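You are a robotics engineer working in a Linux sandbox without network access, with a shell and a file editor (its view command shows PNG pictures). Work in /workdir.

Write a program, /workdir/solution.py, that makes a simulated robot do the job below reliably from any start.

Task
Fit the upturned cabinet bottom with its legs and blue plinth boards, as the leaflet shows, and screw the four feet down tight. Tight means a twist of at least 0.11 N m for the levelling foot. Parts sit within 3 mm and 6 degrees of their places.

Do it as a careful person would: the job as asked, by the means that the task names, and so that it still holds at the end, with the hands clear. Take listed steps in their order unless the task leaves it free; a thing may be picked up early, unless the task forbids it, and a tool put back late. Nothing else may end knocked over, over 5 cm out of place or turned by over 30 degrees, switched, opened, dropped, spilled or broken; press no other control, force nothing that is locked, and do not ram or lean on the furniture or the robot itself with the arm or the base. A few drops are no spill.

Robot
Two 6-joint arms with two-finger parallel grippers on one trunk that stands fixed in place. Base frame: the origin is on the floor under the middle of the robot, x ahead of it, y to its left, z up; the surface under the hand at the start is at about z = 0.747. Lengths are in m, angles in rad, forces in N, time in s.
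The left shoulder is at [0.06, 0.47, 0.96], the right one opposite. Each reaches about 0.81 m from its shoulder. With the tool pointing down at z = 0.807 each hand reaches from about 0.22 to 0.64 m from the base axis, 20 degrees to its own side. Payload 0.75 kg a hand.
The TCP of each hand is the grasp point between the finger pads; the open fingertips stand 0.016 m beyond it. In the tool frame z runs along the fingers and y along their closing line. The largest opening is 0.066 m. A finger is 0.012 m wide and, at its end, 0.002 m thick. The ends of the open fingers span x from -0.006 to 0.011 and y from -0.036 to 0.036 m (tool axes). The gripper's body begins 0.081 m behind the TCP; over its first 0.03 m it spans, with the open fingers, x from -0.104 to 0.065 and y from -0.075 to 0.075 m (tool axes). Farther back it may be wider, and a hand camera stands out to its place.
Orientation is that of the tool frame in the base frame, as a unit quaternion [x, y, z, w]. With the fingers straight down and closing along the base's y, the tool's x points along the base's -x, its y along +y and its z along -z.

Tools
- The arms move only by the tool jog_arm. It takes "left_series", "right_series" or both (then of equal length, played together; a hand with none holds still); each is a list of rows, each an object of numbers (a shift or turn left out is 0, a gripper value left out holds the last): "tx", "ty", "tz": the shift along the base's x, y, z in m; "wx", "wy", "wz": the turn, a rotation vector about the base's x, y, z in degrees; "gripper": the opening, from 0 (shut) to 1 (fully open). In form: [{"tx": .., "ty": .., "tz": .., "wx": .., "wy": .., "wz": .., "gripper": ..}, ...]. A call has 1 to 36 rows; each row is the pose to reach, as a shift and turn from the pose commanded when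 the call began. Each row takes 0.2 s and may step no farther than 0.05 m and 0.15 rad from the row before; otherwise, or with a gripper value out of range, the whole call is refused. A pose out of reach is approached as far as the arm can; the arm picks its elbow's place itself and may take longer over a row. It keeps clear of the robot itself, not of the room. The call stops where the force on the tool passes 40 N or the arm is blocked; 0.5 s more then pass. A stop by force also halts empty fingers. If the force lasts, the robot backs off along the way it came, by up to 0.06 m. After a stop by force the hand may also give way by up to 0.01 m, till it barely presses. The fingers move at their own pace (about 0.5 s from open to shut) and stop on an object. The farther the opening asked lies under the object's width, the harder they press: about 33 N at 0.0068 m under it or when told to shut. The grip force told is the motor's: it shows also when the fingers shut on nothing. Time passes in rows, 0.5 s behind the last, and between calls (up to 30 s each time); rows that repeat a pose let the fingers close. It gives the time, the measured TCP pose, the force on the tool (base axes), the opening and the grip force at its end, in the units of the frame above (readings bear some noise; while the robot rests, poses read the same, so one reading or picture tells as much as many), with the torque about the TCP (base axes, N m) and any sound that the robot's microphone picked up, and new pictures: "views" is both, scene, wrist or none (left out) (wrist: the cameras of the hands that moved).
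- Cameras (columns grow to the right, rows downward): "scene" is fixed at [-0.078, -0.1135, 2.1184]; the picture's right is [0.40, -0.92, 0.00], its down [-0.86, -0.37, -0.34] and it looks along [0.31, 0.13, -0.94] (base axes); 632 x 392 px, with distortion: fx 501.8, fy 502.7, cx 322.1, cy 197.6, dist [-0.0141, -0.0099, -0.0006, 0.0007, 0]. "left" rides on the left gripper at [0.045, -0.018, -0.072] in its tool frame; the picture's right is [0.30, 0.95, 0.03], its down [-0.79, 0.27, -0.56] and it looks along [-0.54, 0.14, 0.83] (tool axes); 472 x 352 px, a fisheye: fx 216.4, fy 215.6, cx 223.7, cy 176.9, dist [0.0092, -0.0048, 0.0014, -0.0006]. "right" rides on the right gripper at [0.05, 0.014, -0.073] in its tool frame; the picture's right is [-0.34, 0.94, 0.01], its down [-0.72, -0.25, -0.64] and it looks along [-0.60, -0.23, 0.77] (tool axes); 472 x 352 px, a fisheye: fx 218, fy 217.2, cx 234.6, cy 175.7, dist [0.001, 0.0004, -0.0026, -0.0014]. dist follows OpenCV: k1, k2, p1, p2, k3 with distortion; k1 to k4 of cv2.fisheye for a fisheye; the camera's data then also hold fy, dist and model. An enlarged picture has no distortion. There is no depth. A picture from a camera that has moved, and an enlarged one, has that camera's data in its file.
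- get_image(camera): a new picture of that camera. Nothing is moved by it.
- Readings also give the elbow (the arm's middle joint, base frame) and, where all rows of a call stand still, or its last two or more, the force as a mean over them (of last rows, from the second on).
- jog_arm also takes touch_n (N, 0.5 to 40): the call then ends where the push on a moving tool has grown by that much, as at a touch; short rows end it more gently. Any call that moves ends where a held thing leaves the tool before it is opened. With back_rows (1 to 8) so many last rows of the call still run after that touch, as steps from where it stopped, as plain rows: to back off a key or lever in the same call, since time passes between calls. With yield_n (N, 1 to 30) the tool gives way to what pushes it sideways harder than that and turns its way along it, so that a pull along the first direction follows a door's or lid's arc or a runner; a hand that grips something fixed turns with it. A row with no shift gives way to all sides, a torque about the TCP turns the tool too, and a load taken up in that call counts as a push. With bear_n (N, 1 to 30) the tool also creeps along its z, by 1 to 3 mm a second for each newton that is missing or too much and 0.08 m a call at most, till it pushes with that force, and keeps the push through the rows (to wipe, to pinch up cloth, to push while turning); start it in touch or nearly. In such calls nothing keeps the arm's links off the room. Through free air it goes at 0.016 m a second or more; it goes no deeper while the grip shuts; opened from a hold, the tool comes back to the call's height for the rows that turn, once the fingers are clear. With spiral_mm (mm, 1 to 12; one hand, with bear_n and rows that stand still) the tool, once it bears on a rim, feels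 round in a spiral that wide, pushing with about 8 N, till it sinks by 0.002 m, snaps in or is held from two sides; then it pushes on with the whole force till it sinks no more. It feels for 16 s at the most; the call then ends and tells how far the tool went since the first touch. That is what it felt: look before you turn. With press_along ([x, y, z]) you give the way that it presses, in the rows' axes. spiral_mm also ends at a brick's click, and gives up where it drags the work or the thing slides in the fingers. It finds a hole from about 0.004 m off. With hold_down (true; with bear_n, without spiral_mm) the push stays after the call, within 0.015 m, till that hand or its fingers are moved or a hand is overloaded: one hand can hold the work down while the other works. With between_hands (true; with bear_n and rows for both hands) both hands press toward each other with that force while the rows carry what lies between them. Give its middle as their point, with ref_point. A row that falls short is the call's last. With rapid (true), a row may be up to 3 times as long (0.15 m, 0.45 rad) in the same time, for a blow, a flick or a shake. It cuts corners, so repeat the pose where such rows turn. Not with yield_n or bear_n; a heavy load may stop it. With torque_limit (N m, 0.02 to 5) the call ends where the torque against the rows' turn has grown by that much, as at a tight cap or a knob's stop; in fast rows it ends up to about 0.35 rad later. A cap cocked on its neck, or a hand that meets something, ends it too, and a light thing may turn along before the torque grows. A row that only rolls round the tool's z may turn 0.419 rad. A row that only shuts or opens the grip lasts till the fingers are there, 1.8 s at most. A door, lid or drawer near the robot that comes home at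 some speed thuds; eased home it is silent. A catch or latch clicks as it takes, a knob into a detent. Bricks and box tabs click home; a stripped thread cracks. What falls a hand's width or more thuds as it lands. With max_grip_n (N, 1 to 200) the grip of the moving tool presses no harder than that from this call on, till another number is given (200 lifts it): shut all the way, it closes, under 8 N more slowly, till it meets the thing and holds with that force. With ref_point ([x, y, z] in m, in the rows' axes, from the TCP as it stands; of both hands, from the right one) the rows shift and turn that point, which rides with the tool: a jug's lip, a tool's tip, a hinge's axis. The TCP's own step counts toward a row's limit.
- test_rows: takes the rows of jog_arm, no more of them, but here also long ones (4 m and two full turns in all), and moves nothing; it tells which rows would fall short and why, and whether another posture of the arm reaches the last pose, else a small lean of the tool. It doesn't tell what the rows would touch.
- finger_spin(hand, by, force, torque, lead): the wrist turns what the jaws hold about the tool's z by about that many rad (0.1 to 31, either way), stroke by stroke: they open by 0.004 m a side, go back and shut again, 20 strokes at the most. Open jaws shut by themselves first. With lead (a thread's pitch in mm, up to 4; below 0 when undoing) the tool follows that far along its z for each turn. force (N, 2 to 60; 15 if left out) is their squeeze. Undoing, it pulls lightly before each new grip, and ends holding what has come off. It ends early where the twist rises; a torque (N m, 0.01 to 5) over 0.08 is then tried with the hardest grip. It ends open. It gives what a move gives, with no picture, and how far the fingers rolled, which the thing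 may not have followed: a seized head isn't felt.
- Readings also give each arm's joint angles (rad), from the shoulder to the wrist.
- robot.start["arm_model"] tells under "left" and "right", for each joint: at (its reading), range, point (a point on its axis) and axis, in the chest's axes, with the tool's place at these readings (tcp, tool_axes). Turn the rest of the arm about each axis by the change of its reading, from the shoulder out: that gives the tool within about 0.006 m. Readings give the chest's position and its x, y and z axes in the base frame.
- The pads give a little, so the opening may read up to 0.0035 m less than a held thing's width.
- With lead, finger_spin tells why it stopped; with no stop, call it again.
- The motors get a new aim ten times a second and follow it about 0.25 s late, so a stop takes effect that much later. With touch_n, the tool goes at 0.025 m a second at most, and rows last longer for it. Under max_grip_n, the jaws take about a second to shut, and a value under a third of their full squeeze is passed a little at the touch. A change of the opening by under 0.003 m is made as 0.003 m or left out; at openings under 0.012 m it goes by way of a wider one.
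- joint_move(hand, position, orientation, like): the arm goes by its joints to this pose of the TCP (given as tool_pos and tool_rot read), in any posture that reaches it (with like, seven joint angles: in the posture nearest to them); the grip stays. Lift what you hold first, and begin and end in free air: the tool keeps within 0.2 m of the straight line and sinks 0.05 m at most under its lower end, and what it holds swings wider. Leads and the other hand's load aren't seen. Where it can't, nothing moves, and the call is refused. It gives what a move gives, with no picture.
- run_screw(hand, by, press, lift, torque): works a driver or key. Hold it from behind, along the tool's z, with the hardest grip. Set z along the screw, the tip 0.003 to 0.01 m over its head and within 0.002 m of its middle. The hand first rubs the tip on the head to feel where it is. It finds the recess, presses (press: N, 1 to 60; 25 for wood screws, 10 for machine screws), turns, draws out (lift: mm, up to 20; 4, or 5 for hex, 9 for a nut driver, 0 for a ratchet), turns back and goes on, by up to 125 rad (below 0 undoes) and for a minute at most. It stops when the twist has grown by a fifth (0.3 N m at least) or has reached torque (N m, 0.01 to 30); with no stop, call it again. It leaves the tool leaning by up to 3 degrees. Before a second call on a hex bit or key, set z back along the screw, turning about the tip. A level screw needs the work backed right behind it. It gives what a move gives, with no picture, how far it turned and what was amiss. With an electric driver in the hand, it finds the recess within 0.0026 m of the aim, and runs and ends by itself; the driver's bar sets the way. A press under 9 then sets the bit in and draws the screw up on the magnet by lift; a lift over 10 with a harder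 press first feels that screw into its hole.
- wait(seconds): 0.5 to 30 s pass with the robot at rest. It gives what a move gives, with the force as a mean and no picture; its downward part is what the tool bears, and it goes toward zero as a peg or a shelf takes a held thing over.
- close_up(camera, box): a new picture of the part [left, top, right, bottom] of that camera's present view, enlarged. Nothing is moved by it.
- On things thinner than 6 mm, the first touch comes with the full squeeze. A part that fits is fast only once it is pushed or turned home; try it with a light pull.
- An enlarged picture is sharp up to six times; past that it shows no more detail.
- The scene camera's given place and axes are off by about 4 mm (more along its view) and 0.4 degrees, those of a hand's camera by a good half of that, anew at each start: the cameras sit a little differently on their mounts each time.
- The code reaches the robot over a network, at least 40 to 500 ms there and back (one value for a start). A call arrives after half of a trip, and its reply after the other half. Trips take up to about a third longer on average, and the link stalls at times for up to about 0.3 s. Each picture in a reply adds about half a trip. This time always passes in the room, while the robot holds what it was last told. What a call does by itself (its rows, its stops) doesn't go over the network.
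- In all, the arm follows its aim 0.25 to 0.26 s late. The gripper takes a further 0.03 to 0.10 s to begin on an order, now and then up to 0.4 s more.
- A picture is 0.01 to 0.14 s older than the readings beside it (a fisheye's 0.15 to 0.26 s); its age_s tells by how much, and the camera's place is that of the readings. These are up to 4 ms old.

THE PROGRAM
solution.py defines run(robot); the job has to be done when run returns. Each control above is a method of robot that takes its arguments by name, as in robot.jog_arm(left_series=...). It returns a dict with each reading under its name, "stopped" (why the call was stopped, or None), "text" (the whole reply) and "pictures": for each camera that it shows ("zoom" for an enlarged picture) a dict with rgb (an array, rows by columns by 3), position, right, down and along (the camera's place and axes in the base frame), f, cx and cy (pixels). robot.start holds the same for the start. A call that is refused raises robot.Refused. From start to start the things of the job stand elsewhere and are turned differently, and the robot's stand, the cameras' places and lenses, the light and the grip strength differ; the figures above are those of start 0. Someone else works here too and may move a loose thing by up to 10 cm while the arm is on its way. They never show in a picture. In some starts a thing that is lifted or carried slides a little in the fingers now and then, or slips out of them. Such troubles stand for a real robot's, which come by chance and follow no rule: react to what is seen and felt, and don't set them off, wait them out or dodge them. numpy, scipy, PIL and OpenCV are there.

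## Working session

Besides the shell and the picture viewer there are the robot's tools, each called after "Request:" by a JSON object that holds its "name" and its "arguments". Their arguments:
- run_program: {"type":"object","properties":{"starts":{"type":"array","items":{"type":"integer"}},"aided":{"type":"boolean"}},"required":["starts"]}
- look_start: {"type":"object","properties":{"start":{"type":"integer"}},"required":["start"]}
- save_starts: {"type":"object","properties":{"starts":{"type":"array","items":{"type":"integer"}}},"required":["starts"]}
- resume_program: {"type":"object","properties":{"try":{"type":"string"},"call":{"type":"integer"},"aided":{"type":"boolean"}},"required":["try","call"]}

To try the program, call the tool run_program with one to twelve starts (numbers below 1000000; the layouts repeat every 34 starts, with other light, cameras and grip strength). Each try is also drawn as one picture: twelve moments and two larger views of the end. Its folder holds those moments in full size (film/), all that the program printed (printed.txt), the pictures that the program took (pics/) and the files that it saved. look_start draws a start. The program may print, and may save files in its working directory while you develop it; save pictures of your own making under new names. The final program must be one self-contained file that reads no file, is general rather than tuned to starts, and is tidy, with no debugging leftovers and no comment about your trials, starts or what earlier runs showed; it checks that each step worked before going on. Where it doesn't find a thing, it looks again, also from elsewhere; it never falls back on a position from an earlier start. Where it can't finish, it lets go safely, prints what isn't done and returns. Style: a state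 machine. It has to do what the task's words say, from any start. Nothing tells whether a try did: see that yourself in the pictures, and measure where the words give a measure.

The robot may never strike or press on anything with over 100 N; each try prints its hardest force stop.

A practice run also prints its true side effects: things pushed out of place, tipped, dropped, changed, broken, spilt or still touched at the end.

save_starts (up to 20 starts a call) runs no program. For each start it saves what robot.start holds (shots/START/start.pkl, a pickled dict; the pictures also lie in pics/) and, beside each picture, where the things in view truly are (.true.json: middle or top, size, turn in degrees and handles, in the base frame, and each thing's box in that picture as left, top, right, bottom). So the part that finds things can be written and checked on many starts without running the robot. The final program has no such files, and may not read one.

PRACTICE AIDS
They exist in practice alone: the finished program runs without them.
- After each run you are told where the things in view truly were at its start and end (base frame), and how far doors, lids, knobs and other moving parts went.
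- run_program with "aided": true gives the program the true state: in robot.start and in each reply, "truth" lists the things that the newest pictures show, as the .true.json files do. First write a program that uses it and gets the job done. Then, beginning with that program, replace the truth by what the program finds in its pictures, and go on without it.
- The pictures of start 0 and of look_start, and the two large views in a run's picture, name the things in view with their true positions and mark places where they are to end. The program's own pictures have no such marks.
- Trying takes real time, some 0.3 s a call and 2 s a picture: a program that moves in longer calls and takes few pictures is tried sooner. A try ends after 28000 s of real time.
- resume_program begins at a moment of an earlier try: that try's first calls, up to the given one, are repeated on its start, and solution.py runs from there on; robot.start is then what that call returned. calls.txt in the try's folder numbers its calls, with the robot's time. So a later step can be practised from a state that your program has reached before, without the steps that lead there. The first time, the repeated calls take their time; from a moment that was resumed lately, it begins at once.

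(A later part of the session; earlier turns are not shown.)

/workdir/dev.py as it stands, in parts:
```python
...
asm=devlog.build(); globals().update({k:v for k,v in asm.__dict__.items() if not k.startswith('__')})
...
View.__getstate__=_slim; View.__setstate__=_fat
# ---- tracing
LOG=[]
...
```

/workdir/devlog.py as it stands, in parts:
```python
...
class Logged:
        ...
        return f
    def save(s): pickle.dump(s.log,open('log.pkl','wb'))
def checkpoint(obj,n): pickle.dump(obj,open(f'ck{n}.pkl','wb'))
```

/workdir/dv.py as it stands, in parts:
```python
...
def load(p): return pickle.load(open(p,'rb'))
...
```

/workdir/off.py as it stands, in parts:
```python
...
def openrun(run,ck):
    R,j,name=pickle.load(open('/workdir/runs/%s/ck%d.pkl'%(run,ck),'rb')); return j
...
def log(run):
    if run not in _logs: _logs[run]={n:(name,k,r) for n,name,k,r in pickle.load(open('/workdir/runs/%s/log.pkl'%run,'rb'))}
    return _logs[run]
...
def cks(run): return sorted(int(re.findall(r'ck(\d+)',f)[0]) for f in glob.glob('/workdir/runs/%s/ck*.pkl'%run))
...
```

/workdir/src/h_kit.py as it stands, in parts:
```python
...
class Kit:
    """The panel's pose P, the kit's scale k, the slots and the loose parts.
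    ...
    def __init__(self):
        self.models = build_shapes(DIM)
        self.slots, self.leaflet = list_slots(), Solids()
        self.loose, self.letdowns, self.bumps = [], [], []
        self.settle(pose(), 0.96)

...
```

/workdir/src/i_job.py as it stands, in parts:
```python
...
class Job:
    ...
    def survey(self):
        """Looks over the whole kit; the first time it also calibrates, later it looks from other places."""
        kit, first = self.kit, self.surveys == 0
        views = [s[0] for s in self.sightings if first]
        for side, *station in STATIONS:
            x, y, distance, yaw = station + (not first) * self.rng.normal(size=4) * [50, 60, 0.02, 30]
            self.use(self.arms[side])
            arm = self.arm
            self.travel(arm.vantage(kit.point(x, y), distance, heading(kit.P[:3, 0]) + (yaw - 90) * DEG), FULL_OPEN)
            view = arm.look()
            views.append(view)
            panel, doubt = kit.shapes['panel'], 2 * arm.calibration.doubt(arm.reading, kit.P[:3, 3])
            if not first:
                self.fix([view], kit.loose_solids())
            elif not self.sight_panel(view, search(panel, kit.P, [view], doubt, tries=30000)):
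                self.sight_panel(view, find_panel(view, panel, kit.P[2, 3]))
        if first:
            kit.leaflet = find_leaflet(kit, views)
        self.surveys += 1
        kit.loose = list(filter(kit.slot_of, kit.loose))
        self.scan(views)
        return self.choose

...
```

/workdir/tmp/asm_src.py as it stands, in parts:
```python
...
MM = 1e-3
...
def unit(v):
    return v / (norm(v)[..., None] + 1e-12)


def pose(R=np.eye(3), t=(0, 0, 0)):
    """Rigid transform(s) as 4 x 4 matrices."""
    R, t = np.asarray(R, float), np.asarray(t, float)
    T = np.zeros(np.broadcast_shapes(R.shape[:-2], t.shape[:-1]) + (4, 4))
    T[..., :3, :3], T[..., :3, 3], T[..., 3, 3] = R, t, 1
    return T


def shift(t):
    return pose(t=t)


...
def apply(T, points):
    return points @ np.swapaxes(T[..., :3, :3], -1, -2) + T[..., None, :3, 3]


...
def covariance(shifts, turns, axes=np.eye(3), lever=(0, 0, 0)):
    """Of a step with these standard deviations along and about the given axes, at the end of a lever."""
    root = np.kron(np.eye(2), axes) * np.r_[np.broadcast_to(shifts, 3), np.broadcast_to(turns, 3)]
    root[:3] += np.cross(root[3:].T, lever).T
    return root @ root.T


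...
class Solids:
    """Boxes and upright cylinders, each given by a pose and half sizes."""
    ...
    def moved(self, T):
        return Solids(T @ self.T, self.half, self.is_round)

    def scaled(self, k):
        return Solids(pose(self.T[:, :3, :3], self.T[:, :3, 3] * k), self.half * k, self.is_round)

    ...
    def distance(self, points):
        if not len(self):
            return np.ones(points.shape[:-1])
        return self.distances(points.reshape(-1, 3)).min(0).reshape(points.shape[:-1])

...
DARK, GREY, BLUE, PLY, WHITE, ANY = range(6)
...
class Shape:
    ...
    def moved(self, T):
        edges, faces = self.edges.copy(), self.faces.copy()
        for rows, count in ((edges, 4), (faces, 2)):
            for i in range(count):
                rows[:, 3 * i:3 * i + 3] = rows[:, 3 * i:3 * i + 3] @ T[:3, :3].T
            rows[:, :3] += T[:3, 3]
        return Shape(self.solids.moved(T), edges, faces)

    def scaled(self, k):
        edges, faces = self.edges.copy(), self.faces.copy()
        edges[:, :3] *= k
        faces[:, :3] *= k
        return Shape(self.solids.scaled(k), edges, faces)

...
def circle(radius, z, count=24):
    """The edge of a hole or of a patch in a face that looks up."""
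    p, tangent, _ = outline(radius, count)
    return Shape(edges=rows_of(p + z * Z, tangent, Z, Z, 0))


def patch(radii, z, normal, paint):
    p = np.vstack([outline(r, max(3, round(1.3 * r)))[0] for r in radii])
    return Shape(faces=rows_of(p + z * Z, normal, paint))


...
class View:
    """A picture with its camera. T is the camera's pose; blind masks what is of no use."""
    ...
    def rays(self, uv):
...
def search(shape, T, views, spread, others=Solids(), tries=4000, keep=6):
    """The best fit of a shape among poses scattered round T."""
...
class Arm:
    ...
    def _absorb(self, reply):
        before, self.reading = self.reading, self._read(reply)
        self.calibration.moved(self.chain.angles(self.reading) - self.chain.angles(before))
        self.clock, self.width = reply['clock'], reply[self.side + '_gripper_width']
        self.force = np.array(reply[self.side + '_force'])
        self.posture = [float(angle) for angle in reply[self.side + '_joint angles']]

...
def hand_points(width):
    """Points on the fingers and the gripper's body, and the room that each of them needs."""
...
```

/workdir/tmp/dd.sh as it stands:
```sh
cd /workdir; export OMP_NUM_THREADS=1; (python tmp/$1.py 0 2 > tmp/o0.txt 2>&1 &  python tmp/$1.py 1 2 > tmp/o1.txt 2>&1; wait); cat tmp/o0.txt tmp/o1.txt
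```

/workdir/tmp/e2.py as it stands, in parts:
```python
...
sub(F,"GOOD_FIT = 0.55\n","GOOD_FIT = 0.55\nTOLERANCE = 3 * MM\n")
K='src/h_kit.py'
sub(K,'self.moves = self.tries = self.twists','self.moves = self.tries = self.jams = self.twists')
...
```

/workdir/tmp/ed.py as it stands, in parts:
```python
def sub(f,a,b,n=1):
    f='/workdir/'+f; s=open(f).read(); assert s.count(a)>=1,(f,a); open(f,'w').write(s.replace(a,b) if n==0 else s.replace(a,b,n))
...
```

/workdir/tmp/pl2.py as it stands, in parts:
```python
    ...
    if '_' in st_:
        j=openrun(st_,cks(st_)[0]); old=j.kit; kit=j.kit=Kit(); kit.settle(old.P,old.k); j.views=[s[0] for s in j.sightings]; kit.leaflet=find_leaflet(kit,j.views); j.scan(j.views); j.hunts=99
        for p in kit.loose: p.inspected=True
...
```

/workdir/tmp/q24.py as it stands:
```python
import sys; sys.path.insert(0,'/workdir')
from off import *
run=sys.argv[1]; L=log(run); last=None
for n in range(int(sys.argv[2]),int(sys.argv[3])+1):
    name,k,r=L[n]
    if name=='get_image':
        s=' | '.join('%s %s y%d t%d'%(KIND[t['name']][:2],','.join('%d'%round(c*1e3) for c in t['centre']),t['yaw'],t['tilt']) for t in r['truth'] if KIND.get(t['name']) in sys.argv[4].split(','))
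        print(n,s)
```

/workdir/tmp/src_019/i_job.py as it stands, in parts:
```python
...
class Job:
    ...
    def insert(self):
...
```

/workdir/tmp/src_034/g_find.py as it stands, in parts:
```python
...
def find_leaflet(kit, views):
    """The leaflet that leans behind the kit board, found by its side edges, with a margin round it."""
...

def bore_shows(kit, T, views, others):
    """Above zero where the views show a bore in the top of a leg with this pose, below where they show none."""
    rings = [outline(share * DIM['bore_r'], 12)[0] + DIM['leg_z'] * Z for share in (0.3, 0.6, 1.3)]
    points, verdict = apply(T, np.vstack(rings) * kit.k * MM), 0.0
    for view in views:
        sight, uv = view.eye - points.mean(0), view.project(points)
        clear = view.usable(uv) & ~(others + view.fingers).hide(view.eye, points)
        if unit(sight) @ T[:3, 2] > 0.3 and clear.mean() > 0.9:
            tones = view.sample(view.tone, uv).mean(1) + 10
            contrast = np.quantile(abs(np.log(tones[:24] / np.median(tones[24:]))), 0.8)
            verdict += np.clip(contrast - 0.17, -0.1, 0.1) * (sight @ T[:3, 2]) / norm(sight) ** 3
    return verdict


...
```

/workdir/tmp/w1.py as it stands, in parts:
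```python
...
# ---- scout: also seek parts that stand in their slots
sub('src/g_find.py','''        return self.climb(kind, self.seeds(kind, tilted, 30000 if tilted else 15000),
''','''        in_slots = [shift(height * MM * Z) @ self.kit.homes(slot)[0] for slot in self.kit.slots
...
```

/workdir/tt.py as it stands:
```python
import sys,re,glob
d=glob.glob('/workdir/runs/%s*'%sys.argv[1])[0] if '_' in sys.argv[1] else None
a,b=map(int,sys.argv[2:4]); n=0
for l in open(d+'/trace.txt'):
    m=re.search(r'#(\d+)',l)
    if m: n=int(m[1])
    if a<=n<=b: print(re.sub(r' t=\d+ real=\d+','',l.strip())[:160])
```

View /workdir/tmp/clutter.png

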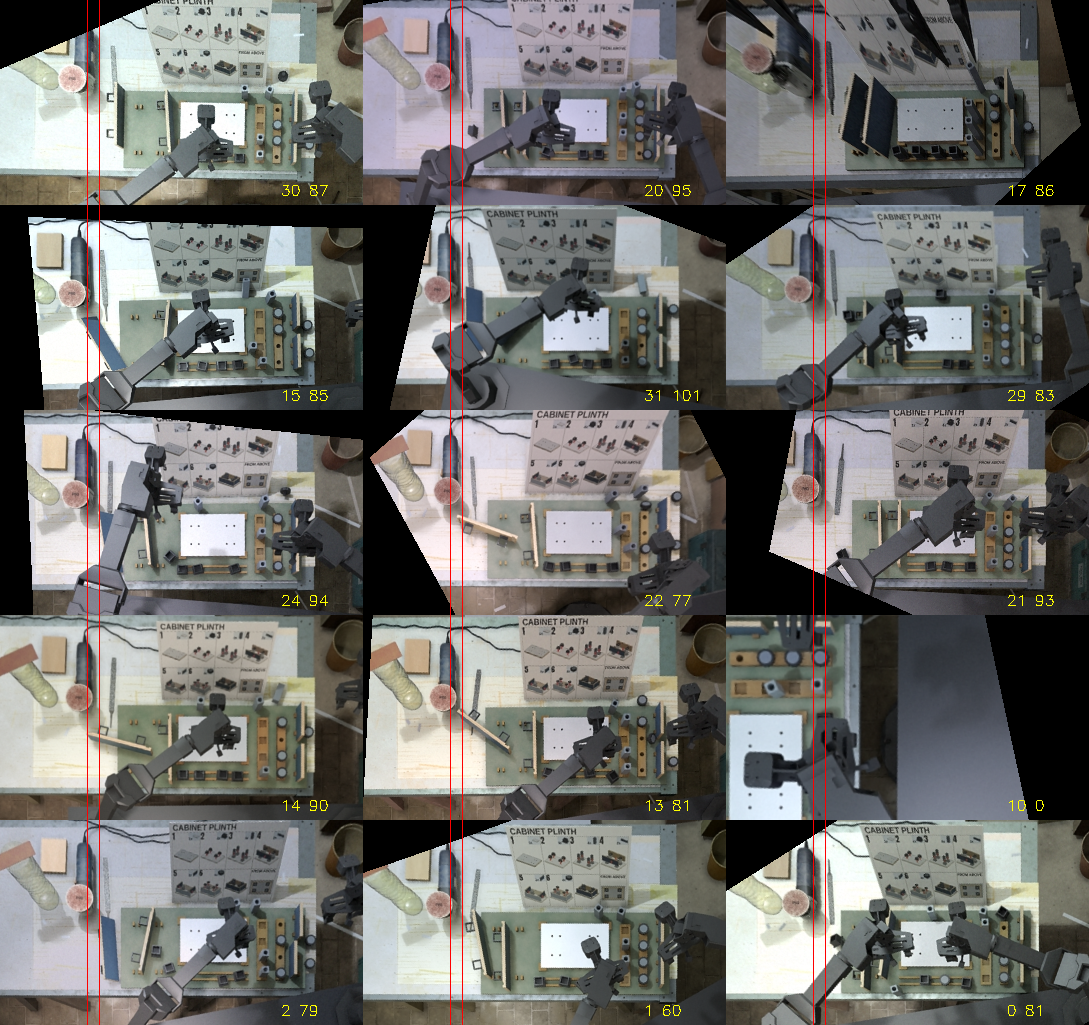

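```bash
cd /workdir && cat > tmp/cl2.py <<'E'
import sys; sys.path.insert(0,'/workdir')
from off import *
px={30:(72,77),20:(75,76),17:(33,57),15:(73,88),31:(75,85),29:(74,88),24:(76,83),22:(84,82),21:(80,78),14:(78,82),13:(80,81),2:(80,78),1:(74,82),0:(70,83)}
A=np.zeros((3,3)); b=np.zeros(3); rays=[]
for s,(u,w) in px.items():
    P=load(sorted(glob.glob('/workdir/runs/01[789]_start%d/job.pkl'%s))[-1]).kit.P@shift(-0.026*Z)
    e=at(inv(P),View(load('/workdir/shots/%d/start.pkl'%s)['pictures']['scene']).eye); d=unit(np.array([0.85-0.004*u,-0.5+0.004*w,0])-e)
    M=np.eye(3)-np.outer(d,d); A+=M; b+=M@e; rays.append((e,d))
c=np.linalg.solve(A,b); print('pad',c*1e3,np.std([e+d*(c[2]-e[2])/d[2] for e,d in rays],0)*1e3)
pad=Solids.box(c-[.05,.05,.02],c+[.05,.05,0],True)
for run in ('036_start102','036_start112','036_start70'):
    j=openrun(run,cks(run)[3]); a=j.arms['left']; P=j.kit.P@shift(-0.026*Z); o=[]
    for n,(name,k,r) in log(run).items():
        if name=='jog_arm' and 'left_series' in k:
            a._absorb(r); p=apply(inv(P)@a.T,hand_points(a.width)[0]); d=pad.distance(p)
            if d.min()<0.02: o.append('%d:%.0f%s'%(n,d.min()*1e3,np.rint(p[d.argmin()]*1e3).astype(int)))
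    print(run,' '.join(o[:14]))
E
python tmp/cl2.py; python tt.py 036_start103 1112 1200 | grep -E "wind|!!" | cut -c1-130; python tt.py 036_start103 775 865 | grep -E "wind|!!|press" | cut -c1-130;  python tmp/q24.py 036_start103 790 1496 foot | awk '{n=$1; $1=""; print n $0}' | sed -n '1~9p' | cut -c1-130
```

```text
wind 3 rows, turned before 336 left [0.4 1.0 -0.3 0.5 0.0 0.1] F [10.7 -7.7 1.5] M [0.13, 0.04, 0.08] w41.0 h 5.8
wind 3 rows, turned before 360 left [0.7 0.2 -0.6 0.2 -0.0 -0.1] F [10.6 -5.3 2.3] M [0.12, 0.06, 0.06] w40.6 h 7.1
wind 3 rows, turned before 384 left [0.4 0.4 -0.4 0.3 0.2 -0.1] F [6.8 -4.1 2.8] M [0.06, -0.03, 0.05] w39.9 h 6.8
wind 3 rows, turned before 408 left [0.1 -0.6 0.2 0.2 -0.1 0.2] F [9.4 -6.8 2.6] M [0.08, 0.14, 0.08] w40.6 h 5.5
wind 3 rows, turned before 432 left [-0.6 -0.3 0.2 -0.1 -0.1 0.3] F [10.1 -6.8 2.8] M [-0.03, 0.06, 0.06] w41.0 h 6.4
wind 3 rows, turned before 455 left [0.4 -0.6 0.6 0.1 0.2 0.4] F [-13.8 6.1 4.2] M [0.05, 0.0, 0.11] w39.9 h 5.5
wind 3 rows, turned before 479 left [1.9 2.0 0.0 -0.2 -0.1 0.3] F [12.3 -5.4 1.6] M [0.21, -0.08, 0.07] w40.2 h 5.2
press 4 to 9.0 [0.5 -0.6 14.6 -0.1 0.0 0.0] F [-2.9 1.7 5.3] load 4.4 #801
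press 4 to 7.6 [-0.3 -1.1 9.4 -0.4 0.2 0.3] F [4.0 -2.4 7.3] load 4.1 #809
wind 2 rows, turned before 0 left [-1.0 -0.5 0.9 0.1 -0.4 0.1] F [-10.2 2.7 2.7] M [-0.12, -0.24, 0.16] w40.0 h 10.2
wind 10 rows, turned before 16 left [-1.2 -0.5 0.5 0.0 -0.8 0.0] F [-11.1 2.7 4.5] M [-0.08, -0.08, 0.14] w40.3 h 9.5
wind 10 rows, turned before 96 left [-0.5 -0.6 -0.1 -0.2 -0.6 0.3] F [-11.7 3.6 4.2] M [-0.04, 0.02, 0.08] w40.4 h 8.8
wind 10 rows, turned before 176 left [-1.9 -0.8 0.2 0.1 -0.8 -0.2] F [-9.8 2.7 3.3] M [-0.1, -0.12, 0.14] w41.0 h 8.3
wind 10 rows, turned before 256 left [-0.6 0.4 0.0 0.2 0.0 0.0] F [-12.6 2.8 1.5] M [-0.05, -0.17, 0.11] w40.0 h 7.3
791 fo 331,-98,769 y6 t0 | fo 666,91,862 y-118 t0 | fo 444,-164,769 y25 t0 | fo 500,-197,769 y-125 t0
902 fo 331,-98,769 y6 t0 | fo 652,113,846 y-87 t0 | fo 444,-164,769 y25 t0 | fo 577,-16,849 y-128 t0
1015 fo 587,151,846 y97 t0 | fo 652,113,846 y-87 t0 | fo 444,-164,769 y25 t0 | fo 578,-15,846 y-113 t0
1142 fo 587,151,845 y-30 t0 | fo 653,113,846 y-134 t0 | fo 513,22,846 y123 t0 | fo 580,-17,846 y-112 t2
1250 fo 587,151,845 y-30 t0 | fo 653,113,844 y19 t0 | fo 513,22,846 y123 t0 | fo 580,-16,846 y-113 t1
1367 fo 587,151,845 y-30 t0 | fo 653,113,842 y169 t0 | fo 513,22,846 y123 t0 | fo 579,-16,846 y-113 t1
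1477 fo 587,151,845 y-30 t0 | fo 652,113,840 y-58 t0 | fo 513,22,846 y123 t0 | fo 579,-16,846 y-113 t0Traceback (most recent call last):
  File "/workdir/tmp/cl2.py", line 6, in <module>
    P=load(sorted(glob.glob('/workdir/runs/01[789]_start%d/job.pkl'%s))[-1]).kit.P@shift(-0.026*Z)
           ~~~~~~~~~~~~~~~~~~~~~~~~~~~~~~~~~~~~~~~~~~~~~~~~~~~~~~~~~~~~^^^^
IndexError: list index out of range
```

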